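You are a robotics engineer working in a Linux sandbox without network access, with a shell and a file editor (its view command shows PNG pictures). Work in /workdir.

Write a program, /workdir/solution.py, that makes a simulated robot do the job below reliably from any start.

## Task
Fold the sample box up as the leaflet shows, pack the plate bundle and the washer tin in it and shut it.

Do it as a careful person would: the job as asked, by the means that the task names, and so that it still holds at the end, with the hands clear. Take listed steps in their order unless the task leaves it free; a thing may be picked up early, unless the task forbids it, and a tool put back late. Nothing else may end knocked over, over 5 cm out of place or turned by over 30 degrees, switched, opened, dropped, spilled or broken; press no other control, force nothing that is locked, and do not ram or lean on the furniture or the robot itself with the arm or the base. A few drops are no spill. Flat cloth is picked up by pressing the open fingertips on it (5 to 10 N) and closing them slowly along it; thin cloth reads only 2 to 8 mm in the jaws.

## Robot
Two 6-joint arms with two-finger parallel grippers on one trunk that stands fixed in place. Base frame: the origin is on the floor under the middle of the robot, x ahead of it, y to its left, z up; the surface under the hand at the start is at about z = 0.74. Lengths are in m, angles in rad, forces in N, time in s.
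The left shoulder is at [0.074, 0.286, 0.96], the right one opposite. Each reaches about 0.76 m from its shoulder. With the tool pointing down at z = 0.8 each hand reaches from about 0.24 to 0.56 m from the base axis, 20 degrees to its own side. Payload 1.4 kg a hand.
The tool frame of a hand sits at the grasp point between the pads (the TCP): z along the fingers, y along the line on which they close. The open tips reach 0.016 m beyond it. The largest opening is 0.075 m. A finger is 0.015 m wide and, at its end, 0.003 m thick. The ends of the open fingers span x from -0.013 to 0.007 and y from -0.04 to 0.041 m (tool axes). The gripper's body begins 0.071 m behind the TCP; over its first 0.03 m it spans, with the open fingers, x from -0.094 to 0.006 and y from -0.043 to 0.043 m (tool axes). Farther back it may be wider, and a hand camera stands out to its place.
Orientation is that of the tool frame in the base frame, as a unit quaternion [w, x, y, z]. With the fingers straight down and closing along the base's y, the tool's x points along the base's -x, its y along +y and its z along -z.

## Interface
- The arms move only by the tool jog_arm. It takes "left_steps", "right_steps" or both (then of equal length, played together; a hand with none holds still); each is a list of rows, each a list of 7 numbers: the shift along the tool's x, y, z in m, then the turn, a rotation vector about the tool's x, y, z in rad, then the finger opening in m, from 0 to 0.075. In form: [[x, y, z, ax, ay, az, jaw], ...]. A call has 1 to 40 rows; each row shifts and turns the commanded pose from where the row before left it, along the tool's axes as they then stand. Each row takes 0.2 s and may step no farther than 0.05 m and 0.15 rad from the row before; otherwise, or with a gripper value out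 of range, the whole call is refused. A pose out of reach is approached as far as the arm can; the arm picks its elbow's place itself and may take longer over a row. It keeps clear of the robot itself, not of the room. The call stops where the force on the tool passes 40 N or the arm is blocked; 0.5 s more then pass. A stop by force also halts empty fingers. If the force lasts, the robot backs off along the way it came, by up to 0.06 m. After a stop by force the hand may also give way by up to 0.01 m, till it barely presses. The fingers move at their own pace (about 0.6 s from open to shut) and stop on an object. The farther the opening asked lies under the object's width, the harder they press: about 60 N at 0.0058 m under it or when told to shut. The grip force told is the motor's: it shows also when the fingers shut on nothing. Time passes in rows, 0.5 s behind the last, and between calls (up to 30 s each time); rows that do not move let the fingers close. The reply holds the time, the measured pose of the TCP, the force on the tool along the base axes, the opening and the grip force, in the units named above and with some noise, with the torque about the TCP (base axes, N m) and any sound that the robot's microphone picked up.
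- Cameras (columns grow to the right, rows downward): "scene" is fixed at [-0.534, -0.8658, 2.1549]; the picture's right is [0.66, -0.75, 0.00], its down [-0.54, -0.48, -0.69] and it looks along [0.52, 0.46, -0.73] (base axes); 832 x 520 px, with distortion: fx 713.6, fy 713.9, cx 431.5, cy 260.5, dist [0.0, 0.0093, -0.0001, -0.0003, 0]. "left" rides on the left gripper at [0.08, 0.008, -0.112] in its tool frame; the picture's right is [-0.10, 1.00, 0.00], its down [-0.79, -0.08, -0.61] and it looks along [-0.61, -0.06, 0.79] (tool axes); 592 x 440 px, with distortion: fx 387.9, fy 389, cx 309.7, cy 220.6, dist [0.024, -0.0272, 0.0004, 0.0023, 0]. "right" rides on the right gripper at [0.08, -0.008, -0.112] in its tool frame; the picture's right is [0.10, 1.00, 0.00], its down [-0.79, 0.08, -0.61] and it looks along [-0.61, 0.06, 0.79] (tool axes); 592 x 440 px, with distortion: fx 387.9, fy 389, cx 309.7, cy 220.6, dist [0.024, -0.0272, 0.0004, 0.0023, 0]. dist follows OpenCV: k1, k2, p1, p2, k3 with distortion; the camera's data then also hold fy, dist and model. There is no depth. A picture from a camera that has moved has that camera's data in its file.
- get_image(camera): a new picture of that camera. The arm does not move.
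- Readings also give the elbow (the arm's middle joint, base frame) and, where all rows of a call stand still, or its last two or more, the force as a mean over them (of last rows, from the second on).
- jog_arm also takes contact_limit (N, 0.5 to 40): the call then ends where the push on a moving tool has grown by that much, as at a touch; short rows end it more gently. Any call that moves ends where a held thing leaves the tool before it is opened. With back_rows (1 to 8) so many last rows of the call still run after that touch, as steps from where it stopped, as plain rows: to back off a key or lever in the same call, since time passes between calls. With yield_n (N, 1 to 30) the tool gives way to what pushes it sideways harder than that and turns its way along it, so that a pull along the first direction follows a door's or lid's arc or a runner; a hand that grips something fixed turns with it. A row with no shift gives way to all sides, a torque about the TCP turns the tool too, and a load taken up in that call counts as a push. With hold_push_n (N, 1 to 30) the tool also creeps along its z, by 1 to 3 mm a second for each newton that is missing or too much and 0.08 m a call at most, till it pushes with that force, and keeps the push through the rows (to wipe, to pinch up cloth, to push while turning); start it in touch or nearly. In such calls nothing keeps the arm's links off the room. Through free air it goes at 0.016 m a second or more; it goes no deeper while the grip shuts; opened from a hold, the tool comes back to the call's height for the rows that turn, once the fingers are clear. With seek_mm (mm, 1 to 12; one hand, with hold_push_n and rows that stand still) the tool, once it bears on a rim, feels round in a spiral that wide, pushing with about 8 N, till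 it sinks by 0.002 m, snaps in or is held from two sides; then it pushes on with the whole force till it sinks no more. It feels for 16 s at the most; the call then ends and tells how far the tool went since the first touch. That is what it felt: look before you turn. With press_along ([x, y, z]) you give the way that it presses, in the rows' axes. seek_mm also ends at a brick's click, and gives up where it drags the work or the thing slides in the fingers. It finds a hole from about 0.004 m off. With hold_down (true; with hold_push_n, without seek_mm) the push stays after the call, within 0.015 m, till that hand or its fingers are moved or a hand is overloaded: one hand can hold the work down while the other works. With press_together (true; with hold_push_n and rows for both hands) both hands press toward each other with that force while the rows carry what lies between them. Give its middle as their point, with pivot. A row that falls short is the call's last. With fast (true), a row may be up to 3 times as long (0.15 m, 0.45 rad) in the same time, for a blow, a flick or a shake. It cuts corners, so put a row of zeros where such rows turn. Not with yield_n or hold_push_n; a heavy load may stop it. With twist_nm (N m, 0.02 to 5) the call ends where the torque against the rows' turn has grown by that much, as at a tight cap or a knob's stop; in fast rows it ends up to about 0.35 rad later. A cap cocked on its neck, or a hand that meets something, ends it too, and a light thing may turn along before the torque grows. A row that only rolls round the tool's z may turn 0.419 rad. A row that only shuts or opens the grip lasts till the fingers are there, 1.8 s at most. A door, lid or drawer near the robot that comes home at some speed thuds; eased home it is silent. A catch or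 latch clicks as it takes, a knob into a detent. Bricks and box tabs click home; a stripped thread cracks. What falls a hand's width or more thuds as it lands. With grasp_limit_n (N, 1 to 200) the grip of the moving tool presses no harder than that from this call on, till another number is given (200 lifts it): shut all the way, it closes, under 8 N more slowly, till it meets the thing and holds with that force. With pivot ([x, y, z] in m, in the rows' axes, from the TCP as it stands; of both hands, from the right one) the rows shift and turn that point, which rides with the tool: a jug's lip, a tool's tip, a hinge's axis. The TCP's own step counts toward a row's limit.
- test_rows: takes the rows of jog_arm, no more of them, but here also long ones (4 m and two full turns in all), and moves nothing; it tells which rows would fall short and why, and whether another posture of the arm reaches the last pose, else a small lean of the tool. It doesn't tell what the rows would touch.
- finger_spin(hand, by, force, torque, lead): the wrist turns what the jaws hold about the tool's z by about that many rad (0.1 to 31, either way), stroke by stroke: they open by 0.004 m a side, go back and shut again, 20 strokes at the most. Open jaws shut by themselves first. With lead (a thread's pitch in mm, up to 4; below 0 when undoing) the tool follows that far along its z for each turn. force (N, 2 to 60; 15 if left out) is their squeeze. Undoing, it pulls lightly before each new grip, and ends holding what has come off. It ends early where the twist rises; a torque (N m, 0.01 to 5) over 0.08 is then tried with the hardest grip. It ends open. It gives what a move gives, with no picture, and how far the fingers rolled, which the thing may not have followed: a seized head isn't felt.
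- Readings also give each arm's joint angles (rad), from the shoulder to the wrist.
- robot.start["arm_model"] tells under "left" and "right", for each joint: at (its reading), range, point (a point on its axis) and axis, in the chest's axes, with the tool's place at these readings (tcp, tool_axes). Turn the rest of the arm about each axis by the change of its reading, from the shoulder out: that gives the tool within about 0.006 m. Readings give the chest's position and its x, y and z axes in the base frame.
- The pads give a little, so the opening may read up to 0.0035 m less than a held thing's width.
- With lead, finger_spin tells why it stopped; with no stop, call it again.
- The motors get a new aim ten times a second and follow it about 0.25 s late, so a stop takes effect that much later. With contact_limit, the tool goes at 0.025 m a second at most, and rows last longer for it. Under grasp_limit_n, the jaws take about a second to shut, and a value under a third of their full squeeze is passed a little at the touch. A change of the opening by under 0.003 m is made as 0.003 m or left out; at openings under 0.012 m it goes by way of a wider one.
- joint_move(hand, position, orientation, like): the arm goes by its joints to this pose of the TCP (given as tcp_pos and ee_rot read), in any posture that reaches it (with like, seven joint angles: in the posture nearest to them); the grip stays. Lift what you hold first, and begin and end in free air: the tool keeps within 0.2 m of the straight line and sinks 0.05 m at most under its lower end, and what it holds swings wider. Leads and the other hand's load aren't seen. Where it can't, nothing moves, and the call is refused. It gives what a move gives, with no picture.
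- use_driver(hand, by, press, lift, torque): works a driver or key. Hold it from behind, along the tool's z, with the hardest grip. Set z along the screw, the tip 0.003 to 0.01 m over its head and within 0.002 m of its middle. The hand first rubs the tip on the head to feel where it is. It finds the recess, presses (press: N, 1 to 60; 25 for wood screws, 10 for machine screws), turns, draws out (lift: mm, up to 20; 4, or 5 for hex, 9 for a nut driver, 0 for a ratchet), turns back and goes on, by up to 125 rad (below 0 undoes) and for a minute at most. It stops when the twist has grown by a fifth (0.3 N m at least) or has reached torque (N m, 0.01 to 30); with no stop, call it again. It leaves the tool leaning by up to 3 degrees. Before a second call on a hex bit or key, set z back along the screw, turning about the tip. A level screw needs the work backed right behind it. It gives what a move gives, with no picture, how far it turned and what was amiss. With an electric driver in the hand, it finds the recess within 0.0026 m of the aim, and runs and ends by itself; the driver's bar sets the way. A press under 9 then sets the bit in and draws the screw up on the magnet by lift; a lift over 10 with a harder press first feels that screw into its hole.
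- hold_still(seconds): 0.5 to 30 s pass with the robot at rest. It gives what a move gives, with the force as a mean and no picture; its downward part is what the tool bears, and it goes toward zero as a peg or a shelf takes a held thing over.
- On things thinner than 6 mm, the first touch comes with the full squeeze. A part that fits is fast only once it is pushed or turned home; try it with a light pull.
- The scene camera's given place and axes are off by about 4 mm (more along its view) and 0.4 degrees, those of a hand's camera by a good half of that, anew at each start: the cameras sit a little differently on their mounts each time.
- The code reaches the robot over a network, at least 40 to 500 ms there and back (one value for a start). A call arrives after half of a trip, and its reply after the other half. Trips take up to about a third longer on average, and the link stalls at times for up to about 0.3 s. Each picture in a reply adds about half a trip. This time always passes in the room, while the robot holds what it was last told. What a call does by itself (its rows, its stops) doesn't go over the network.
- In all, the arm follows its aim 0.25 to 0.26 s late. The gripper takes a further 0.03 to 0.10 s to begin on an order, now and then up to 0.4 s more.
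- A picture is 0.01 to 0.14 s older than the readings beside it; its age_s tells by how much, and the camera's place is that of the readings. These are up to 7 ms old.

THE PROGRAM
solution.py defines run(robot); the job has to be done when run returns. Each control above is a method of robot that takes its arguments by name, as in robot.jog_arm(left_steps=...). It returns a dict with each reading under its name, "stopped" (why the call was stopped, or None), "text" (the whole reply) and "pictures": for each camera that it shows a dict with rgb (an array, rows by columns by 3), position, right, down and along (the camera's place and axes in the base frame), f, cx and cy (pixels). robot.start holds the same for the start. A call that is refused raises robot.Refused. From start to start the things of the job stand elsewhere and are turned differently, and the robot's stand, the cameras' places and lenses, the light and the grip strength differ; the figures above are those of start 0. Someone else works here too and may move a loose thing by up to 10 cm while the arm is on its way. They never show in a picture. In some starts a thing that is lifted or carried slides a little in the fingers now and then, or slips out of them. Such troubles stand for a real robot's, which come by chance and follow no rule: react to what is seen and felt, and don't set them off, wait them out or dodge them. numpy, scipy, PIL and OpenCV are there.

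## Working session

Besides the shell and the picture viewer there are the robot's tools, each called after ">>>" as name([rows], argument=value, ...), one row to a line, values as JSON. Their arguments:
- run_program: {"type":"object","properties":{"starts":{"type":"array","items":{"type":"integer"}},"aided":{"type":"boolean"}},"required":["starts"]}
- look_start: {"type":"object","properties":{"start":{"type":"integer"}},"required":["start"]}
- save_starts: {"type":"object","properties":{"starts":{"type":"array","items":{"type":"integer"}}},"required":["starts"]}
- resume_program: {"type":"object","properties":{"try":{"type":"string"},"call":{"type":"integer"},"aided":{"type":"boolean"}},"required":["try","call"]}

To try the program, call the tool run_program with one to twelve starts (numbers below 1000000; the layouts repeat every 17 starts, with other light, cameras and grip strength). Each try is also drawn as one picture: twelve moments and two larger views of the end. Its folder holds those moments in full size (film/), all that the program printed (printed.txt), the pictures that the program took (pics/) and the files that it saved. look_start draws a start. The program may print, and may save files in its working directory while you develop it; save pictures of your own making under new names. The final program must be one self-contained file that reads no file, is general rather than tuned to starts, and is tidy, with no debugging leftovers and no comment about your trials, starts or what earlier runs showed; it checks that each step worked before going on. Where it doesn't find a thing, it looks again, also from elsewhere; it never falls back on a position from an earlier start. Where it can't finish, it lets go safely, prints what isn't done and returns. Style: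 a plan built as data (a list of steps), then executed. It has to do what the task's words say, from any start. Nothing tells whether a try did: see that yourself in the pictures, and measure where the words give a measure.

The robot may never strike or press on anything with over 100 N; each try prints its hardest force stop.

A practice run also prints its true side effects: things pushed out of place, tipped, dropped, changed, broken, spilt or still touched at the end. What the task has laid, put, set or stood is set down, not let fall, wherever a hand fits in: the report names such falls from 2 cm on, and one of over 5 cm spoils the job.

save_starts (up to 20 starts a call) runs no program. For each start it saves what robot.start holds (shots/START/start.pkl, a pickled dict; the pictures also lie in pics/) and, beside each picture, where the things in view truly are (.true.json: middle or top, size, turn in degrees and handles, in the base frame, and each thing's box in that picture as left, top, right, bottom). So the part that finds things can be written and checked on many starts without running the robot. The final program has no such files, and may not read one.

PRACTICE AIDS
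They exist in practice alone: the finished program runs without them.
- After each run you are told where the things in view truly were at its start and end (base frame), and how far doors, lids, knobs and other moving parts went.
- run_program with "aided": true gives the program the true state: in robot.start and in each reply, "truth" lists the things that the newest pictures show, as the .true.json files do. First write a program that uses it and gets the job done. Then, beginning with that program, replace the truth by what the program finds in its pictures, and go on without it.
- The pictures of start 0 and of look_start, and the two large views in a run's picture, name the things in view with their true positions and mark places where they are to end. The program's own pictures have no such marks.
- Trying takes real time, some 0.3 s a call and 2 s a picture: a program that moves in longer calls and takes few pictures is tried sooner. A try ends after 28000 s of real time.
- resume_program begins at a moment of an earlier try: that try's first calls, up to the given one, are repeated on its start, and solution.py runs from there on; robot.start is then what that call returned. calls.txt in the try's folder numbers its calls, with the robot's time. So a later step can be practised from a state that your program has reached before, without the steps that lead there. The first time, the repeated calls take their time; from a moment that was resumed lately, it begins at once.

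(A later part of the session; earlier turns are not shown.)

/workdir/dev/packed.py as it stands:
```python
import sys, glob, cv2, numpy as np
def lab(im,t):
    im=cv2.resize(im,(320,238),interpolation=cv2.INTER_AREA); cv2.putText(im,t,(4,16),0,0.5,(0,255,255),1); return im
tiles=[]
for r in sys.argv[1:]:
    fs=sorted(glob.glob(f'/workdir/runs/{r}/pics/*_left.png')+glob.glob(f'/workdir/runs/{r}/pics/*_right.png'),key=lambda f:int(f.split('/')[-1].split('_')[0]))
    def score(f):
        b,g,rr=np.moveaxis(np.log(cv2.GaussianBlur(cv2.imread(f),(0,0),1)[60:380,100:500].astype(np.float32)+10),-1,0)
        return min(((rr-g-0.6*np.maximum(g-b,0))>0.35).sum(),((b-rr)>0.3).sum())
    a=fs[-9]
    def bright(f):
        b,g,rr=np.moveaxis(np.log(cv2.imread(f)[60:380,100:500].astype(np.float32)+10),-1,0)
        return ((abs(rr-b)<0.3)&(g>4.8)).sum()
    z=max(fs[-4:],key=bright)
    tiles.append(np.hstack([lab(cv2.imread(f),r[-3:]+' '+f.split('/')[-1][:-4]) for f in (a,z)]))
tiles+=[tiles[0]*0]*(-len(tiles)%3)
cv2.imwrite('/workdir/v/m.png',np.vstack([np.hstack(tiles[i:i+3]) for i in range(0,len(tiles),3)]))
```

>>> run_program(starts=[351,362,363,364,365,366,367,368,369,370,371,372])

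```text
start 351: the program ran to its end; ended at 1004 s after 336 calls; force stops 0; side effects: none; picture: runs/153_start351/film.png
truly, at the start (base frame, m): sample box middle [0.434, 0.087, 0.741], turned -180.0 degrees; plate bundle middle [0.375, -0.301, 0.748], turned -54.0 degrees; sample box inside top [0.434, 0.085, 0.743], turned -180.0 degrees; washer tin middle [0.567, -0.323, 0.748], turned -119.0 degrees; sample box right side middle [0.32, 0.087, 0.741], turned to -0.0 degrees (shut 90.0, open 0.0); sample box right back ear middle [0.32, -0.021, 0.741], turned to 0.0 degrees (shut 90.0, open 0.0); sample box right front ear middle [0.32, 0.194, 0.741], turned to -0.0 degrees (shut 90.0, open 0.0); sample box back wall middle [0.434, -0.022, 0.741], turned to -0.0 degrees (shut 90.0, open 0.0); sample box front wall middle [0.434, 0.196, 0.741], turned to -0.0 degrees (shut 90.0, open 0.0); sample box wall top middle [0.434, 0.227, 0.741], turned to -0.0 degrees (shut 90.0, open 0.0); sample box inner wall middle [0.434, 0.257, 0.741], turned to -0.0 degrees (shut 90.0, open 0.0); sample box right lid wing middle [0.331, -0.13, 0.741], turned to 0.0 degrees (shut 90.0, open 0.0); sample box left side middle [0.548, 0.087, 0.741], turned to -0.0 degrees (shut 90.0, open 0.0); sample box lid middle [0.435, -0.126, 0.741], turned to 0.0 degrees (shut 90.0, open 0.0); sample box left back ear middle [0.548, -0.02, 0.741], turned to 0.0 degrees (shut 90.0, open 0.0); sample box left front ear middle [0.548, 0.195, 0.741], turned to -0.0 degrees (shut 90.0, open 0.0)
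truly, at the end (base frame, m): folded work shirt middle [0.49, 0.546, 0.769], turned -89.0 degrees; folded work shirt middle [0.507, 0.551, 0.749], turned -91.0 degrees; sample box wall top middle [0.387, 0.164, 0.797], turned to 89.4 degrees (shut 90.0, open 0.0); sample box inner wall middle [0.387, 0.161, 0.769], turned to 89.8 degrees (shut 90.0, open 0.0)
truly, parts that move: sample box right side turns from 90 (shut) to 0 (open) degrees: -0 at the start, -0.1 to 139.4 on the way, 89.7 at the end; sample box right back ear turns from 90 (shut) to 0 (open) degrees: 0 at the start, -9.7 to 155.2 on the way, 89.5 at the end; sample box right front ear turns from 90 (shut) to 0 (open) degrees: -0 at the start, -9.8 to 156.9 on the way, 89.6 at the end; sample box back wall turns from 90 (shut) to 0 (open) degrees: -0 at the start, -2.9 to 90.4 on the way, 87.9 at the end; sample box front wall turns from 90 (shut) to 0 (open) degrees: -0 at the start, -0.1 to 90.7 on the way, 89.5 at the end; sample box wall top turns from 90 (shut) to 0 (open) degrees: -0 at the start, -0 to 97.4 on the way, 89.4 at the end; sample box inner wall turns from 90 (shut) to 0 (open) degrees: -0 at the start, -0 to 108.6 on the way, 89.8 at the end; sample box right lid wing turns from 90 (shut) to 0 (open) degrees: 0 at the start, 0 to 172 on the way, 102.1 at the end
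The box is folded, packed and shut.

start 362: the program ran to its end; ended at 1079 s after 374 calls; force stops 0; side effects: none; picture: runs/153_start362/film.png
truly, at the start (base frame, m): sample box middle [0.5, 0.199, 0.741], turned 161.0 degrees; plate bundle middle [0.408, -0.218, 0.748], turned 44.0 degrees; sample box inside top [0.5, 0.198, 0.743], turned 161.0 degrees; washer tin middle [0.5, -0.203, 0.748], turned -92.0 degrees; folded work shirt middle [0.49, 0.596, 0.769], turned -89.0 degrees; folded work shirt middle [0.507, 0.601, 0.749], turned -91.0 degrees; sample box right front ear middle [0.427, 0.338, 0.741], turned to -0.0 degrees (shut 90.0, open 0.0); sample box inner wall middle [0.555, 0.361, 0.741], turned to 0.0 degrees (shut 90.0, open 0.0); sample box wall top middle [0.545, 0.332, 0.741], turned to -0.0 degrees (shut 90.0, open 0.0); sample box right side middle [0.392, 0.236, 0.741], turned to -0.0 degrees (shut 90.0, open 0.0); sample box front wall middle [0.535, 0.303, 0.741], turned to -0.0 degrees (shut 90.0, open 0.0); sample box right back ear middle [0.357, 0.134, 0.741], turned to 0.0 degrees (shut 90.0, open 0.0)
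truly, at the end (base frame, m): sample box middle [0.395, 0.092, 0.741], turned 178.0 degrees; sample box wall top middle [0.398, 0.171, 0.797], turned to 90.0 degrees (shut 90.0, open 0.0); sample box front wall middle [0.398, 0.174, 0.769], turned to 89.5 degrees (shut 90.0, open 0.0); sample box lid flap middle [0.397, 0.163, 0.767], turned to 85.3 degrees (shut 90.0, open 0.0)
truly, parts that move: sample box right front ear turns from 90 (shut) to 0 (open) degrees: -0 at the start, -6.8 to 153.1 on the way, 89.6 at the end; sample box inner wall turns from 90 (shut) to 0 (open) degrees: 0 at the start, 0 to 106.4 on the way, 89.3 at the end; sample box wall top turns from 90 (shut) to 0 (open) degrees: -0 at the start, -0 to 97.7 on the way, 90 at the end; sample box right side turns from 90 (shut) to 0 (open) degrees: -0 at the start, -0.1 to 138 on the way, 89.7 at the end; sample box front wall turns from 90 (shut) to 0 (open) degrees: -0 at the start, -0.1 to 90.6 on the way, 89.5 at the end; sample box right back ear turns from 90 (shut) to 0 (open) degrees: 0 at the start, -6.8 to 153 on the way, 89.6 at the end; sample box right lid wing turns from 90 (shut) to 0 (open) degrees: 0 at the start, 0 to 169.3 on the way, 100.4 at the end; sample box back wall turns from 90 (shut) to 0 (open) degrees: -0 at the start, -3.2 to 90.4 on the way, 88 at the end
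The box is folded, packed and shut.

start 363: the program ran to its end; ended at 1140 s after 379 calls; force stops 0; side effects: none; picture: runs/153_start363/film.png
truly, at the start (base frame, m): sample box middle [0.387, 0.093, 0.741], turned 145.0 degrees; plate bundle middle [0.295, -0.389, 0.748], turned 17.0 degrees; sample box inside top [0.386, 0.092, 0.743], turned 145.0 degrees; washer tin middle [0.393, -0.365, 0.748], turned -52.0 degrees; sample box right back ear middle [0.232, 0.072, 0.741], turned to 0.0 degrees (shut 90.0, open 0.0); sample box back wall middle [0.324, 0.004, 0.741], turned to -0.0 degrees (shut 90.0, open 0.0); sample box right side middle [0.294, 0.16, 0.741], turned to -0.0 degrees (shut 90.0, open 0.0); sample box right lid wing middle [0.178, -0.023, 0.741], turned to 0.0 degrees (shut 90.0, open 0.0); sample box lid middle [0.264, -0.08, 0.741], turned to -0.0 degrees (shut 90.0, open 0.0); sample box left lid wing middle [0.346, -0.143, 0.741], turned to 0.0 degrees (shut 90.0, open 0.0); sample box lid flap middle [0.206, -0.161, 0.741], turned to 0.0 degrees (shut 90.0, open 0.0); sample box left back ear middle [0.418, -0.06, 0.741], turned to 0.0 degrees (shut 90.0, open 0.0); sample box right front ear middle [0.357, 0.247, 0.741], turned to -0.0 degrees (shut 90.0, open 0.0); sample box left side middle [0.48, 0.027, 0.741], turned to -0.0 degrees (shut 90.0, open 0.0); sample box front wall middle [0.451, 0.183, 0.741], turned to -0.0 degrees (shut 90.0, open 0.0); sample box wall top middle [0.469, 0.208, 0.741], turned to -0.0 degrees (shut 90.0, open 0.0)
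truly, at the end (base frame, m): folded work shirt middle [0.39, 0.496, 0.769], turned -89.0 degrees; sample box wall top middle [0.407, 0.14, 0.797], turned to 89.3 degrees (shut 90.0, open 0.0); sample box front wall middle [0.407, 0.143, 0.769], turned to 89.5 degrees (shut 90.0, open 0.0); blue work shirt middle [0.738, -0.437, 0.788], its own corners (two of the hem, then the upper outer ends) [[0.644, -0.446, 0.748], [0.748, -0.418, 0.746], [0.657, -0.566, 0.756], [0.669, -0.378, 0.745]], the middle of its top edge [0.848, -0.47, 0.748], 12% lying open
truly, parts that move: sample box right back ear turns from 90 (shut) to 0 (open) degrees: 0 at the start, -17.9 to 158.4 on the way, 89.5 at the end; sample box back wall turns from 90 (shut) to 0 (open) degrees: -0 at the start, -2.8 to 90.4 on the way, 87.9 at the end; sample box right side turns from 90 (shut) to 0 (open) degrees: -0 at the start, -0 to 142.7 on the way, 89.9 at the end; sample box right lid wing turns from 90 (shut) to 0 (open) degrees: 0 at the start, 0 to 170.3 on the way, 101 at the end; sample box lid turns from 90 (shut) to 0 (open) degrees: -0 at the start, -1.3 to 94.6 on the way, 94.6 at the end; sample box left lid wing turns from 90 (shut) to 0 (open) degrees: 0 at the start, -0.1 to 172 on the way, 102.2 at the end; sample box lid flap turns from 90 (shut) to 0 (open) degrees: 0 at the start, 0 to 116.6 on the way, 85.2 at the end; sample box left back ear turns from 90 (shut) to 0 (open) degrees: 0 at the start, -11.3 to 152 on the way, 89.5 at the end
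The box is folded, packed and shut.

start 364: the program ran to its end; ended at 1153 s after 373 calls; force stops 0; side effects: none; picture: runs/153_start364/film.png
truly, at the start (base frame, m): sample box middle [0.271, 0.124, 0.741], turned -152.0 degrees; plate bundle middle [0.288, -0.235, 0.748], turned -9.0 degrees; sample box inside top [0.272, 0.122, 0.743], turned -152.0 degrees; washer tin middle [0.407, -0.251, 0.748], turned -107.0 degrees; sample box lid flap middle [0.418, -0.152, 0.741], turned to 0.0 degrees (shut 90.0, open 0.0); sample box back wall middle [0.322, 0.027, 0.741], turned to -0.0 degrees (shut 90.0, open 0.0); sample box right lid wing middle [0.282, -0.116, 0.741], turned to 0.0 degrees (shut 90.0, open 0.0); sample box left side middle [0.372, 0.178, 0.741], turned to -0.0 degrees (shut 90.0, open 0.0); sample box lid middle [0.371, -0.064, 0.741], turned to 0.0 degrees (shut 90.0, open 0.0); sample box left back ear middle [0.422, 0.083, 0.741], turned to 0.0 degrees (shut 90.0, open 0.0); sample box right side middle [0.17, 0.07, 0.741], turned to -0.0 degrees (shut 90.0, open 0.0); sample box right back ear middle [0.221, -0.025, 0.741], turned to 0.0 degrees (shut 90.0, open 0.0); sample box front wall middle [0.219, 0.22, 0.741], turned to -0.0 degrees (shut 90.0, open 0.0); sample box left front ear middle [0.321, 0.272, 0.741], turned to -0.0 degrees (shut 90.0, open 0.0); sample box left lid wing middle [0.464, -0.019, 0.741], turned to 0.0 degrees (shut 90.0, open 0.0); sample box wall top middle [0.205, 0.248, 0.741], turned to -0.0 degrees (shut 90.0, open 0.0)
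truly, at the end (base frame, m): sample box middle [0.392, 0.099, 0.741], turned -178.0 degrees; folded work shirt middle [0.34, 0.596, 0.769], turned -89.0 degrees; sample box wall top middle [0.388, 0.177, 0.797], turned to 89.9 degrees (shut 90.0, open 0.0); sample box front wall middle [0.388, 0.181, 0.769], turned to 89.5 degrees (shut 90.0, open 0.0); blue work shirt middle [0.69, -0.341, 0.788], its own corners (two of the hem, then the upper outer ends) [[0.596, -0.35, 0.748], [0.701, -0.321, 0.746], [0.611, -0.471, 0.756], [0.621, -0.281, 0.745]], the middle of its top edge [0.801, -0.372, 0.748], 12% lying open
truly, parts that move: sample box lid flap turns from 90 (shut) to 0 (open) degrees: 0 at the start, 0 to 113.2 on the way, 85.1 at the end; sample box back wall turns from 90 (shut) to 0 (open) degrees: -0 at the start, -3 to 90.4 on the way, 87.9 at the end; sample box right lid wing turns from 90 (shut) to 0 (open) degrees: 0 at the start, 0 to 168 on the way, 99.7 at the end; sample box left side turns from 90 (shut) to 0 (open) degrees: -0 at the start, -0 to 143.1 on the way, 90.2 at the end; sample box lid turns from 90 (shut) to 0 (open) degrees: 0 at the start, -1.3 to 94.6 on the way, 94.6 at the end; sample box left back ear turns from 90 (shut) to 0 (open) degrees: 0 at the start, -14.6 to 152.6 on the way, 89.5 at the end; sample box right side turns from 90 (shut) to 0 (open) degrees: -0 at the start, -0 to 141.6 on the way, 90.3 at the end; sample box right back ear turns from 90 (shut) to 0 (open) degrees: 0 at the start, -11.5 to 160.4 on the way, 89.5 at the end
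The box is folded, packed and shut.

start 365: the program ran to its end; ended at 1028 s after 346 calls; force stops 0; side effects: none; picture: runs/153_start365/film.png
truly, at the start (base frame, m): sample box middle [0.358, 0.105, 0.741], turned 162.0 degrees; plate bundle middle [0.372, -0.386, 0.748], turned 29.0 degrees; sample box inside top [0.358, 0.103, 0.743], turned 162.0 degrees; washer tin middle [0.518, -0.299, 0.748], turned -108.0 degrees; folded work shirt middle [0.44, 0.496, 0.769], turned -89.0 degrees; folded work shirt middle [0.457, 0.501, 0.749], turned -91.0 degrees; sample box inner wall middle [0.411, 0.267, 0.741], turned to -0.0 degrees (shut 90.0, open 0.0); sample box wall top middle [0.401, 0.238, 0.741], turned to -0.0 degrees (shut 90.0, open 0.0); sample box right front ear middle [0.283, 0.242, 0.741], turned to -0.0 degrees (shut 90.0, open 0.0); sample box front wall middle [0.392, 0.209, 0.741], turned to -0.0 degrees (shut 90.0, open 0.0); ear defenders middle [0.05, -0.9, 1.001], turned 170.0 degrees; sample box left front ear middle [0.5, 0.172, 0.741], turned to -0.0 degrees (shut 90.0, open 0.0); sample box right side middle [0.249, 0.14, 0.741], turned to -0.0 degrees (shut 90.0, open 0.0); sample box lid flap middle [0.262, -0.193, 0.741], turned to 0.0 degrees (shut 90.0, open 0.0)
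truly, at the end (base frame, m): folded work shirt middle [0.44, 0.496, 0.769], turned -89.0 degrees; folded work shirt middle [0.457, 0.501, 0.749], turned -91.0 degrees; sample box wall top middle [0.4, 0.152, 0.797], turned to 89.7 degrees (shut 90.0, open 0.0); sample box front wall middle [0.4, 0.155, 0.769], turned to 89.5 degrees (shut 90.0, open 0.0); sample box inner wall middle [0.4, 0.148, 0.769], turned to 89.6 degrees (shut 90.0, open 0.0)
truly, parts that move: sample box inner wall turns from 90 (shut) to 0 (open) degrees: -0 at the start, -0 to 110.2 on the way, 89.6 at the end; sample box wall top turns from 90 (shut) to 0 (open) degrees: -0 at the start, -0 to 96.6 on the way, 89.7 at the end; sample box right front ear turns from 90 (shut) to 0 (open) degrees: -0 at the start, -13.6 to 156.4 on the way, 89.6 at the end; sample box front wall turns from 90 (shut) to 0 (open) degrees: -0 at the start, -0.1 to 90.6 on the way, 89.5 at the end; sample box left front ear turns from 90 (shut) to 0 (open) degrees: -0 at the start, -11.6 to 152.9 on the way, 89.6 at the end; sample box right side turns from 90 (shut) to 0 (open) degrees: -0 at the start, -0 to 141.3 on the way, 90.5 at the end; sample box lid flap turns from 90 (shut) to 0 (open) degrees: 0 at the start, 0 to 116.5 on the way, 85.3 at the end; sample box right back ear turns from 90 (shut) to 0 (open) degrees: 0 at the start, -13.5 to 156 on the way, 89.5 at the end
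The box is folded, packed and shut.

start 366: the program ran to its end; ended at 1261 s after 440 calls; force stops 0; side effects: none; picture: runs/153_start366/film.png
truly, at the start (base frame, m): sample box middle [0.492, 0.219, 0.741], turned 170.0 degrees; plate bundle middle [0.5, -0.188, 0.748], turned -80.0 degrees; sample box inside top [0.492, 0.217, 0.743], turned 170.0 degrees; washer tin middle [0.625, -0.223, 0.748], turned -94.0 degrees; sample box right back ear middle [0.362, 0.132, 0.741], turned to 0.0 degrees (shut 90.0, open 0.0); sample box right side middle [0.38, 0.238, 0.741], turned to -0.0 degrees (shut 90.0, open 0.0); sample box back wall middle [0.474, 0.111, 0.741], turned to -0.0 degrees (shut 90.0, open 0.0); sample box right lid wing middle [0.355, 0.023, 0.741], turned to 0.0 degrees (shut 90.0, open 0.0); sample box right front ear middle [0.398, 0.344, 0.741], turned to -0.0 degrees (shut 90.0, open 0.0); sample box lid middle [0.457, 0.009, 0.741], turned to 0.0 degrees (shut 90.0, open 0.0); ear defenders middle [0.15, -0.75, 1.001], turned 170.0 degrees; sample box front wall middle [0.511, 0.327, 0.741], turned to -0.0 degrees (shut 90.0, open 0.0); sample box left back ear middle [0.587, 0.094, 0.741], turned to 0.0 degrees (shut 90.0, open 0.0); sample box wall top middle [0.516, 0.357, 0.741], turned to -0.0 degrees (shut 90.0, open 0.0); sample box left side middle [0.605, 0.2, 0.741], turned to -0.0 degrees (shut 90.0, open 0.0); sample box left lid wing middle [0.558, -0.012, 0.741], turned to 0.0 degrees (shut 90.0, open 0.0)
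truly, at the end (base frame, m): sample box middle [0.43, 0.094, 0.741], turned 179.0 degrees; ear defenders middle [0.15, -0.75, 1.001], turned 170.0 degrees; folded work shirt middle [0.54, 0.646, 0.769], turned -89.0 degrees; folded work shirt middle [0.557, 0.651, 0.749], turned -91.0 degrees; sample box wall top middle [0.43, 0.172, 0.797], turned to 87.4 degrees (shut 90.0, open 0.0); sample box right front ear middle [0.373, 0.173, 0.769], turned to 89.6 degrees (shut 90.0, open 0.0); sample box front wall middle [0.43, 0.176, 0.769], turned to 89.5 degrees (shut 90.0, open 0.0); sample box inner wall middle [0.43, 0.169, 0.77], turned to 91.8 degrees (shut 90.0, open 0.0); sample box lid flap middle [0.43, 0.164, 0.767], turned to 85.3 degrees (shut 90.0, open 0.0); safety goggles middle [-0.05, -0.65, 0.997], turned -170.0 degrees; top tool cabinet drawer middle [-0.05, -0.617, 0.872], slid to 0.0 (shut 0.0, open 0.375)
truly, parts that move: sample box right back ear turns from 90 (shut) to 0 (open) degrees: 0 at the start, -8.1 to 159.2 on the way, 89.5 at the end; sample box right side turns from 90 (shut) to 0 (open) degrees: -0 at the start, -0.1 to 140.1 on the way, 89.8 at the end; sample box back wall turns from 90 (shut) to 0 (open) degrees: -0 at the start, -2.8 to 90.4 on the way, 87.9 at the end; sample box right lid wing turns from 90 (shut) to 0 (open) degrees: 0 at the start, 0 to 172 on the way, 102.2 at the end; sample box right front ear turns from 90 (shut) to 0 (open) degrees: -0 at the start, -7.9 to 155.3 on the way, 89.6 at the end; sample box lid turns from 90 (shut) to 0 (open) degrees: 0 at the start, -1.2 to 94.6 on the way, 94.6 at the end; sample box front wall turns from 90 (shut) to 0 (open) degrees: -0 at the start, -0.1 to 90.6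 on the way, 89.5 at the end; sample box left back ear turns from 90 (shut) to 0 (open) degrees: 0 at the start, -21.4 to 151.5 on the way, 89.5 at the end
fold the far wing in: a hand cannot reach
The box is folded, packed and shut.

start 367: the program ran to its end; ended at 1146 s after 372 calls; force stops 0; side effects: none; picture: runs/153_start367/film.png
truly, at the start (base frame, m): sample box middle [0.502, 0.142, 0.741], turned 145.0 degrees; plate bundle middle [0.371, -0.331, 0.748], turned 156.0 degrees; sample box inside top [0.501, 0.141, 0.743], turned 145.0 degrees; washer tin middle [0.507, -0.264, 0.748], turned -81.0 degrees; folded work shirt middle [0.49, 0.546, 0.769], turned -89.0 degrees; sample box right front ear middle [0.471, 0.296, 0.741], turned to -0.0 degrees (shut 90.0, open 0.0); folded work shirt middle [0.507, 0.551, 0.749], turned -91.0 degrees; sample box right side middle [0.408, 0.208, 0.741], turned to -0.0 degrees (shut 90.0, open 0.0); ear defenders middle [0.1, -0.85, 1.001], turned 170.0 degrees; sample box right back ear middle [0.346, 0.12, 0.741], turned to 0.0 degrees (shut 90.0, open 0.0); sample box front wall middle [0.565, 0.232, 0.741], turned to -0.0 degrees (shut 90.0, open 0.0); sample box wall top middle [0.583, 0.257, 0.741], turned to -0.0 degrees (shut 90.0, open 0.0); sample box inner wall middle [0.6, 0.282, 0.741], turned to -0.0 degrees (shut 90.0, open 0.0); top tool cabinet drawer middle [-0.1, -0.717, 0.872], slid to 0.0 (shut 0.0, open 0.375)
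truly, at the end (base frame, m): sample box middle [0.385, 0.107, 0.741], turned -178.0 degrees; folded work shirt middle [0.49, 0.546, 0.769], turned -89.0 degrees; folded work shirt middle [0.507, 0.551, 0.749], turned -91.0 degrees; sample box wall top middle [0.383, 0.185, 0.797], turned to 89.1 degrees (shut 90.0, open 0.0); sample box front wall middle [0.383, 0.189, 0.769], turned to 89.5 degrees (shut 90.0, open 0.0); sample box lid flap middle [0.383, 0.177, 0.767], turned to 85.3 degrees (shut 90.0, open 0.0); ear defenders middle [0.1, -0.85, 1.001], turned 170.0 degrees; sample box lid middle [0.385, 0.1, 0.793], turned to 94.6 degrees (shut 90.0, open 0.0)
truly, parts that move: sample box right front ear turns from 90 (shut) to 0 (open) degrees: -0 at the start, -11 to 154.3 on the way, 89.6 at the end; sample box right side turns from 90 (shut) to 0 (open) degrees: -0 at the start, -0.1 to 140 on the way, 89.8 at the end; sample box right back ear turns from 90 (shut) to 0 (open) degrees: 0 at the start, -11 to 156.2 on the way, 89.5 at the end; sample box front wall turns from 90 (shut) to 0 (open) degrees: -0 at the start, -0.1 to 90.6 on the way, 89.5 at the end; sample box wall top turns from 90 (shut) to 0 (open) degrees: -0 at the start, -0 to 96.3 on the way, 89.1 at the end; sample box inner wall turns from 90 (shut) to 0 (open) degrees: -0 at the start, -0 to 104.3 on the way, 90.2 at the end; top tool cabinet drawer slides from 0 (shut) to 375 (open) mm: 0 at the start, 0 to 0 on the way, 0 at the end; sample box lid flap turns from 90 (shut) to 0 (open) degrees: 0 at the start, 0 to 119.9 on the way, 85.3 at the end
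pack the plate bundle: the fingers missed the plate bundle
The box is folded, packed and shut.

start 368: the program ran to its end; ended at 1212 s after 355 calls; force stops 0; side effects: none; picture: runs/153_start368/film.png
truly, at the start (base frame, m): sample box middle [0.434, 0.087, 0.741], turned -180.0 degrees; plate bundle middle [0.375, -0.301, 0.748], turned -54.0 degrees; sample box inside top [0.434, 0.085, 0.743], turned -180.0 degrees; washer tin middle [0.567, -0.323, 0.748], turned -119.0 degrees; sample box right side middle [0.32, 0.087, 0.741], turned to -0.0 degrees (shut 90.0, open 0.0); sample box right front ear middle [0.32, 0.194, 0.741], turned to -0.0 degrees (shut 90.0, open 0.0); sample box right back ear middle [0.32, -0.021, 0.741], turned to 0.0 degrees (shut 90.0, open 0.0); sample box front wall middle [0.434, 0.196, 0.741], turned to -0.0 degrees (shut 90.0, open 0.0); sample box back wall middle [0.434, -0.022, 0.741], turned to -0.0 degrees (shut 90.0, open 0.0); sample box wall top middle [0.434, 0.227, 0.741], turned to -0.0 degrees (shut 90.0, open 0.0); sample box inner wall middle [0.434, 0.257, 0.741], turned to -0.0 degrees (shut 90.0, open 0.0); sample box right lid wing middle [0.331, -0.13, 0.741], turned to 0.0 degrees (shut 90.0, open 0.0); sample box left side middle [0.548, 0.087, 0.741], turned to -0.0 degrees (shut 90.0, open 0.0); sample box lid middle [0.435, -0.126, 0.741], turned to 0.0 degrees (shut 90.0, open 0.0); sample box left front ear middle [0.548, 0.195, 0.741], turned to -0.0 degrees (shut 90.0, open 0.0); sample box left back ear middle [0.548, -0.02, 0.741], turned to 0.0 degrees (shut 90.0, open 0.0)
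truly, at the end (base frame, m): folded work shirt middle [0.49, 0.546, 0.769], turned -89.0 degrees; folded work shirt middle [0.507, 0.551, 0.749], turned -91.0 degrees; sample box wall top middle [0.392, 0.171, 0.797], turned to 90.2 degrees (shut 90.0, open 0.0); sample box front wall middle [0.392, 0.174, 0.769], turned to 89.5 degrees (shut 90.0, open 0.0); ear defenders middle [0.1, -0.85, 1.001], turned 170.0 degrees
truly, parts that move: sample box right side turns from 90 (shut) to 0 (open) degrees: -0 at the start, -0.1 to 138 on the way, 89.7 at the end; sample box right front ear turns from 90 (shut) to 0 (open) degrees: -0 at the start, -6.8 to 157.6 on the way, 89.6 at the end; sample box right back ear turns from 90 (shut) to 0 (open) degrees: 0 at the start, -6.8 to 153.4 on the way, 89.5 at the end; sample box front wall turns from 90 (shut) to 0 (open) degrees: -0 at the start, -0.1 to 90.7 on the way, 89.5 at the end; sample box back wall turns from 90 (shut) to 0 (open) degrees: -0 at the start, -2.9 to 90.4 on the way, 87.9 at the end; sample box wall top turns from 90 (shut) to 0 (open) degrees: -0 at the start, -0 to 97 on the way, 90.2 at the end; sample box inner wall turns from 90 (shut) to 0 (open) degrees: -0 at the start, -0 to 107.8 on the way, 89.1 at the end; sample box right lid wing turns from 90 (shut) to 0 (open) degrees: 0 at the start, 0 to 172 on the way, 102.3 at the end
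The box is folded, packed and shut.

start 369: the program ran to its end; ended at 1058 s after 354 calls; force stops 0; side effects: none; picture: runs/153_start369/film.png
truly, at the start (base frame, m): sample box middle [0.48, 0.096, 0.741], turned 176.0 degrees; plate bundle middle [0.396, -0.318, 0.748], turned -71.0 degrees; sample box inside top [0.48, 0.095, 0.743], turned 176.0 degrees; washer tin middle [0.573, -0.367, 0.748], turned -72.0 degrees; folded work shirt middle [0.49, 0.496, 0.769], turned -89.0 degrees; folded work shirt middle [0.507, 0.501, 0.749], turned -91.0 degrees; sample box right front ear middle [0.373, 0.211, 0.741], turned to -0.0 degrees (shut 90.0, open 0.0); sample box inner wall middle [0.491, 0.267, 0.741], turned to -0.0 degrees (shut 90.0, open 0.0); sample box wall top middle [0.489, 0.236, 0.741], turned to -0.0 degrees (shut 90.0, open 0.0); sample box front wall middle [0.487, 0.205, 0.741], turned to -0.0 degrees (shut 90.0, open 0.0); sample box right side middle [0.366, 0.103, 0.741], turned to -0.0 degrees (shut 90.0, open 0.0); sample box left front ear middle [0.6, 0.197, 0.741], turned to -0.0 degrees (shut 90.0, open 0.0); top tool cabinet drawer middle [-0.1, -0.767, 0.872], slid to 0.0 (shut 0.0, open 0.375)
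truly, at the end (base frame, m): sample box middle [0.389, 0.115, 0.741], turned -178.0 degrees; folded work shirt middle [0.49, 0.496, 0.769], turned -89.0 degrees; folded work shirt middle [0.507, 0.501, 0.749], turned -91.0 degrees; sample box wall top middle [0.387, 0.193, 0.797], turned to 89.6 degrees (shut 90.0, open 0.0); sample box front wall middle [0.387, 0.197, 0.769], turned to 89.5 degrees (shut 90.0, open 0.0); sample box inner wall middle [0.388, 0.189, 0.769], turned to 89.7 degrees (shut 90.0, open 0.0); sample box lid middle [0.39, 0.108, 0.793], turned to 94.6 degrees (shut 90.0, open 0.0)
truly, parts that move: sample box right front ear turns from 90 (shut) to 0 (open) degrees: -0 at the start, -13.2 to 157.7 on the way, 89.6 at the end; sample box inner wall turns from 90 (shut) to 0 (open) degrees: -0 at the start, -0 to 109.5 on the way, 89.7 at the end; sample box wall top turns from 90 (shut) to 0 (open) degrees: -0 at the start, -0 to 96.9 on the way, 89.6 at the end; sample box front wall turns from 90 (shut) to 0 (open) degrees: -0 at the start, -0.1 to 90.5 on the way, 89.5 at the end; sample box right side turns from 90 (shut) to 0 (open) degrees: -0 at the start, -0.1 to 141.1 on the way, 90 at the end; sample box left front ear turns from 90 (shut) to 0 (open) degrees: -0 at the start, -12.2 to 152.1 on the way, 89.6 at the end; top tool cabinet drawer slides from 0 (shut) to 375 (open) mm: 0 at the start, 0 to 0 on the way, 0 at the end; sample box right back ear turns from 90 (shut) to 0 (open) degrees: 0 at the start, -13.2 to 155 on the way, 89.5 at the end
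The box is folded, packed and shut.

start 370: the program ran to its end; ended at 1244 s after 395 calls; force stops 0; side effects: none; picture: runs/153_start370/film.png
truly, at the start (base frame, m): sample box middle [0.513, 0.202, 0.741], turned 162.0 degrees; plate bundle middle [0.499, -0.233, 0.748], turned 55.0 degrees; sample box inside top [0.512, 0.2, 0.743], turned 162.0 degrees; washer tin middle [0.631, -0.16, 0.748], turned -94.0 degrees; sample box right back ear middle [0.371, 0.134, 0.741], turned to 0.0 degrees (shut 90.0, open 0.0); sample box right side middle [0.404, 0.237, 0.741], turned to -0.0 degrees (shut 90.0, open 0.0); sample box back wall middle [0.479, 0.098, 0.741], turned to -0.0 degrees (shut 90.0, open 0.0); sample box right lid wing middle [0.348, 0.027, 0.741], turned to 0.0 degrees (shut 90.0, open 0.0); sample box lid middle [0.447, -0.001, 0.741], turned to 0.0 degrees (shut 90.0, open 0.0); sample box right front ear middle [0.437, 0.339, 0.741], turned to -0.0 degrees (shut 90.0, open 0.0); sample box front wall middle [0.546, 0.306, 0.741], turned to -0.0 degrees (shut 90.0, open 0.0); sample box left back ear middle [0.588, 0.064, 0.741], turned to 0.0 degrees (shut 90.0, open 0.0); sample box left side middle [0.621, 0.167, 0.741], turned to -0.0 degrees (shut 90.0, open 0.0); sample box wall top middle [0.556, 0.335, 0.741], turned to -0.0 degrees (shut 90.0, open 0.0); sample box lid flap middle [0.417, -0.096, 0.741], turned to 0.0 degrees (shut 90.0, open 0.0); sample box left lid wing middle [0.545, -0.036, 0.741], turned to 0.0 degrees (shut 90.0, open 0.0)
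truly, at the end (base frame, m): sample box middle [0.434, 0.102, 0.741], turned -179.0 degrees; folded work shirt middle [0.539, 0.646, 0.769], turned -89.0 degrees; folded work shirt middle [0.556, 0.651, 0.749], turned -91.0 degrees; sample box wall top middle [0.433, 0.18, 0.797], turned to 88.0 degrees (shut 90.0, open 0.0); sample box front wall middle [0.433, 0.184, 0.769], turned to 89.5 degrees (shut 90.0, open 0.0); sample box inner wall middle [0.433, 0.176, 0.77], turned to 91.2 degrees (shut 90.0, open 0.0); top tool cabinet drawer middle [-0.05, -0.617, 0.872], slid to 0.0 (shut 0.0, open 0.375)
truly, parts that move: sample box right back ear turns from 90 (shut) to 0 (open) degrees: 0 at the start, -8.7 to 159.3 on the way, 89.5 at the end; sample box right side turns from 90 (shut) to 0 (open) degrees: -0 at the start, -0.1 to 140.3 on the way, 89.7 at the end; sample box back wall turns from 90 (shut) to 0 (open) degrees: -0 at the start, -4.2 to 90.4 on the way, 87.9 at the end; sample box right lid wing turns from 90 (shut) to 0 (open) degrees: 0 at the start, 0 to 166.5 on the way, 98.9 at the end; sample box lid turns from 90 (shut) to 0 (open) degrees: 0 at the start, -1.3 to 94.6 on the way, 94.6 at the end; sample box right front ear turns from 90 (shut) to 0 (open) degrees: -0 at the start, -8.4 to 153.2 on the way, 89.6 at the end; sample box front wall turns from 90 (shut) to 0 (open) degrees: -0 at the start, -0.1 to 90.6 on the way, 89.5 at the end; sample box left back ear turns from 90 (shut) to 0 (open) degrees: 0 at the start, -18.9 to 147.5 on the way, 89.6 at the end
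The box is folded, packed and shut.

start 371: the program ran to its end; ended at 1217 s after 395 calls; force stops 0; side effects: none; picture: runs/153_start371/film.png
truly, at the start (base frame, m): sample box middle [0.487, 0.222, 0.741], turned 161.0 degrees; plate bundle middle [0.425, -0.236, 0.748], turned 11.0 degrees; sample box inside top [0.487, 0.221, 0.743], turned 161.0 degrees; washer tin middle [0.516, -0.222, 0.748], turned -92.0 degrees; sample box right back ear middle [0.345, 0.157, 0.741], turned to 0.0 degrees (shut 90.0, open 0.0); sample box right side middle [0.379, 0.259, 0.741], turned to -0.0 degrees (shut 90.0, open 0.0); sample box back wall middle [0.453, 0.119, 0.741], turned to -0.0 degrees (shut 90.0, open 0.0); sample box lid flap middle [0.388, -0.074, 0.741], turned to 0.0 degrees (shut 90.0, open 0.0); sample box right lid wing middle [0.32, 0.05, 0.741], turned to 0.0 degrees (shut 90.0, open 0.0); sample box lid middle [0.419, 0.02, 0.741], turned to 0.0 degrees (shut 90.0, open 0.0); sample box right front ear middle [0.414, 0.361, 0.741], turned to -0.0 degrees (shut 90.0, open 0.0); sample box front wall middle [0.522, 0.326, 0.741], turned to -0.0 degrees (shut 90.0, open 0.0); sample box left back ear middle [0.561, 0.084, 0.741], turned to 0.0 degrees (shut 90.0, open 0.0); sample box left lid wing middle [0.516, -0.016, 0.741], turned to 0.0 degrees (shut 90.0, open 0.0); sample box left side middle [0.596, 0.186, 0.741], turned to -0.0 degrees (shut 90.0, open 0.0); sample box wall top middle [0.532, 0.355, 0.741], turned to -0.0 degrees (shut 90.0, open 0.0)
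truly, at the end (base frame, m): folded work shirt middle [0.49, 0.596, 0.769], turned -89.0 degrees; ear defenders middle [0.1, -0.8, 1.001], turned 170.0 degrees; sample box wall top middle [0.389, 0.172, 0.797], turned to 89.6 degrees (shut 90.0, open 0.0); sample box front wall middle [0.389, 0.176, 0.769], turned to 89.5 degrees (shut 90.0, open 0.0)
truly, parts that move: sample box right back ear turns from 90 (shut) to 0 (open) degrees: 0 at the start, -15.2 to 157.8 on the way, 89.5 at the end; sample box right side turns from 90 (shut) to 0 (open) degrees: -0 at the start, -0 to 142 on the way, 90 at the end; sample box back wall turns from 90 (shut) to 0 (open) degrees: -0 at the start, -3.1 to 90.4 on the way, 87.9 at the end; sample box lid flap turns from 90 (shut) to 0 (open) degrees: 0 at the start, 0 to 118.1 on the way, 85.2 at the end; sample box right lid wing turns from 90 (shut) to 0 (open) degrees: 0 at the start, 0 to 172 on the way, 102.2 at the end; sample box lid turns from 90 (shut) to 0 (open) degrees: 0 at the start, -1.2 to 94.6 on the way, 94.6 at the end; sample box right front ear turns from 90 (shut) to 0 (open) degrees: -0 at the start, -15.3 to 153.8 on the way, 89.6 at the end; sample box front wall turns from 90 (shut) to 0 (open) degrees: -0 at the start, -0.1 to 90.6 on the way, 89.5 at the end
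roll the front wall over: an arm was stopped: out of reach
The box is folded, packed and shut.

start 372: the program ran to its end; ended at 1873 s after 574 calls; force stops 0; side effects: none; picture: runs/153_start372/film.png
truly, at the start (base frame, m): sample box middle [0.326, 0.072, 0.741], turned -3.0 degrees; plate bundle middle [0.261, -0.228, 0.748], turned -57.0 degrees; sample box inside top [0.326, 0.074, 0.743], turned -3.0 degrees; washer tin middle [0.406, -0.211, 0.748], turned -77.0 degrees; sample box left side middle [0.212, 0.079, 0.741], turned to -0.0 degrees (shut 90.0, open 0.0); sample box left front ear middle [0.206, -0.029, 0.741], turned to -0.0 degrees (shut 90.0, open 0.0); sample box front wall middle [0.32, -0.037, 0.741], turned to -0.0 degrees (shut 90.0, open 0.0); sample box wall top middle [0.318, -0.068, 0.741], turned to -0.0 degrees (shut 90.0, open 0.0); sample box left back ear middle [0.218, 0.186, 0.741], turned to 0.0 degrees (shut 90.0, open 0.0); sample box back wall middle [0.332, 0.181, 0.741], turned to -0.0 degrees (shut 90.0, open 0.0); sample box inner wall middle [0.316, -0.098, 0.741], turned to 0.0 degrees (shut 90.0, open 0.0); sample box right side middle [0.44, 0.065, 0.741], turned to -0.0 degrees (shut 90.0, open 0.0); sample box right front ear middle [0.433, -0.042, 0.741], turned to -0.0 degrees (shut 90.0, open 0.0); sample box right back ear middle [0.446, 0.173, 0.741], turned to 0.0 degrees (shut 90.0, open 0.0); sample box left lid wing middle [0.235, 0.294, 0.741], turned to 0.0 degrees (shut 90.0, open 0.0); sample box lid middle [0.338, 0.285, 0.741], turned to 0.0 degrees (shut 90.0, open 0.0)
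truly, at the end (base frame, m): sample box middle [0.332, -0.07, 0.741], turned 7.0 degrees; folded work shirt middle [0.34, 0.646, 0.769], turned -89.0 degrees; sample box wall top middle [0.341, -0.148, 0.797], turned to 86.6 degrees (shut 90.0, open 0.0); sample box front wall middle [0.342, -0.151, 0.769], turned to 89.5 degrees (shut 90.0, open 0.0); sample box inner wall middle [0.341, -0.144, 0.77], turned to 92.7 degrees (shut 90.0, open 0.0); ear defenders middle [-0.05, -0.75, 1.001], turned 170.0 degrees
truly, parts that move: sample box left side turns from 90 (shut) to 0 (open) degrees: -0 at the start, -0 to 143.2 on the way, 90 at the end; sample box left front ear turns from 90 (shut) to 0 (open) degrees: -0 at the start, -19.1 to 151.4 on the way, 89.6 at the end; sample box front wall turns from 90 (shut) to 0 (open) degrees: -0 at the start, -0.1 to 90.7 on the way, 89.5 at the end; sample box wall top turns from 90 (shut) to 0 (open) degrees: -0 at the start, -0 to 97.6 on the way, 86.6 at the end; sample box left back ear turns from 90 (shut) to 0 (open) degrees: 0 at the start, -19.1 to 154.1 on the way, 89.5 at the end; sample box back wall turns from 90 (shut) to 0 (open) degrees: -0 at the start, -3.3 to 90.4 on the way, 87.9 at the end; sample box inner wall turns from 90 (shut) to 0 (open) degrees: 0 at the start, 0 to 107.7 on the way, 92.7 at the end; sample box right side turns from 90 (shut) to 0 (open) degrees: -0 at the start, -0 to 145 on the way, 89.7 at the end
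move the washer tin aside: an arm was stopped: stopped in row 7 (right hand): the held thing left the tool; the commanded pose is now the measured one
fold the near wing in: the hands find no room for it
The box is folded, packed and shut.
```

```bash
cd /workdir; cmp solution.py dev/final_153.py && cmp solution.py runs/153_start372/solution.py && echo "solution.py is the file that ran"; sed -i 's/a=max(fs\[-10:-4\],key=score)/a=fs[-9]/' dev/packed.py; python3 dev/packed.py $(cd runs; ls -d 153_start*); for d in runs/153_start*; do echo "${d##*_}: $(tr '\n' '|' < $d/printed.txt | cut -c1-260)"; done
```

```text
solution.py is the file that ran
start351: The box is folded, packed and shut.|
start362: The box is folded, packed and shut.|
start363: The box is folded, packed and shut.|
start364: The box is folded, packed and shut.|
start365: The box is folded, packed and shut.|
start366: fold the far wing in: a hand cannot reach|The box is folded, packed and shut.|
start367: pack the plate bundle: the fingers missed the plate bundle|The box is folded, packed and shut.|
start368: The box is folded, packed and shut.|
start369: The box is folded, packed and shut.|
start370: The box is folded, packed and shut.|
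start371: roll the front wall over: an arm was stopped: out of reach|The box is folded, packed and shut.|
start372: move the washer tin aside: an arm was stopped: stopped in row 7 (right hand): the held thing left the tool; the commanded pose is now the measured one|fold the near wing in: the hands find no room for it|The box is folded, packed and shut.|
```

View /workdir/v/m.png

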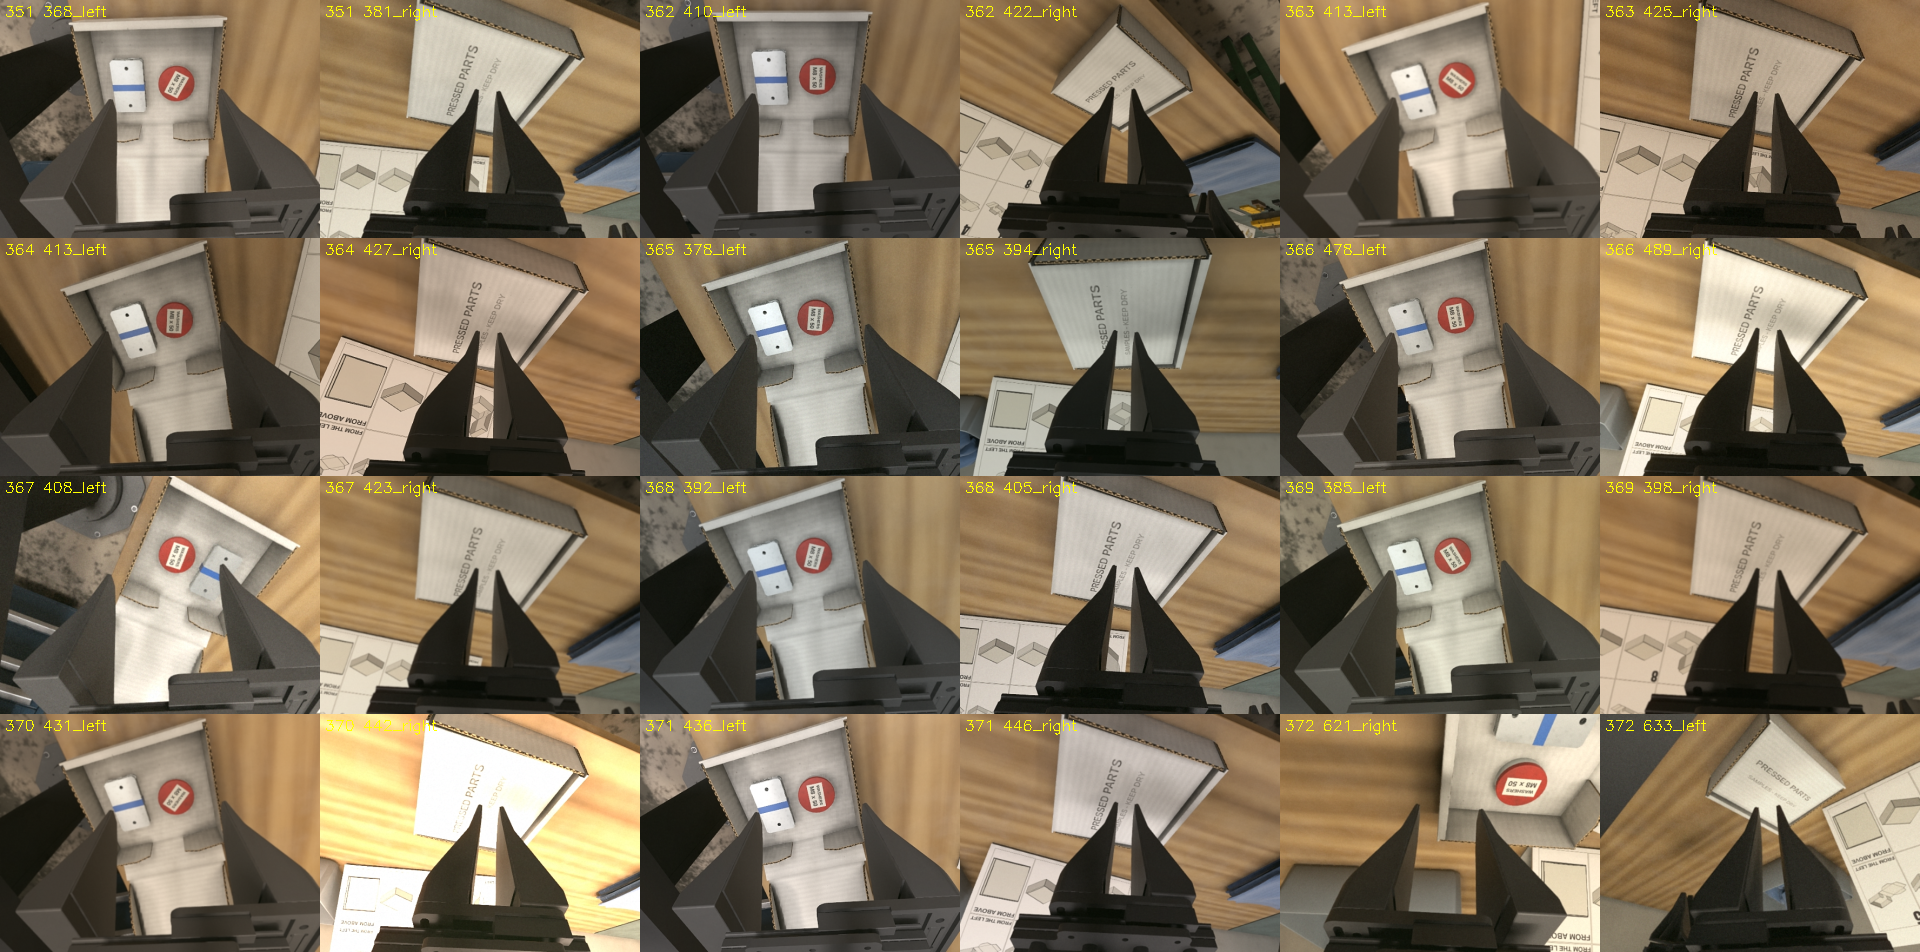

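```bash
cd /workdir; python3 - <<'EOF'
import glob, cv2, numpy as np
r='runs/153_start372'
calls=[l.split() for l in open(r+'/calls.txt') if l.split() and l.split()[0].isdigit()]
fs=sorted([f for f in glob.glob(r+'/pics/*.png') if not f.split('/')[-1].startswith('000')],key=lambda f:int(f.split('/')[-1].split('_')[0]))
gi=[int(c[0]) for c in calls if 'get_image' in c]; m=dict(zip(gi,fs))
c=[int(c[0]) for c in calls if 'joint_move' in c and int(c[0])>2][0]
ks=[g for g in gi if g<c][-1:]+[g for g in gi if g>c][:3]; t=[]
for k in ks:
    im=cv2.resize(cv2.imread(m[k]),(400,297),interpolation=cv2.INTER_AREA); cv2.putText(im,f'call {k} (slip {c-1})',(4,16),0,0.5,(0,255,255),1); t.append(im)
cv2.imwrite('v/m.png',np.hstack(t))
EOF
grep -c "" solution.py; grep -n -E "open\(|pickle|imwrite|\"truth\"|'truth'" solution.py; grep -n "print(" solution.py | cut -c1-120
```

```text
2373
2294:                print('%s: %s' % (step.title, failure))
2373:    print('Not done: ' + '; '.join(step.title for step in left_undone) if left_undone else 'The box is folded, pack
```

View /workdir/v/m.png

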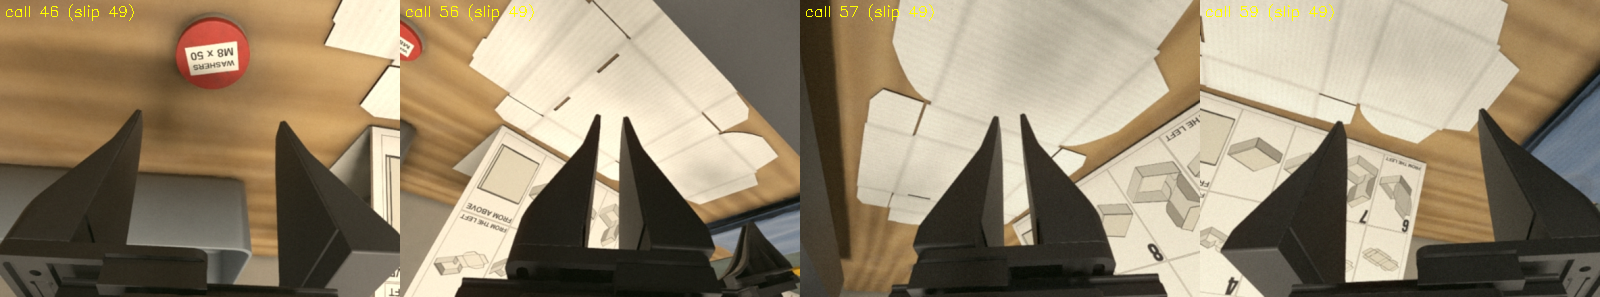

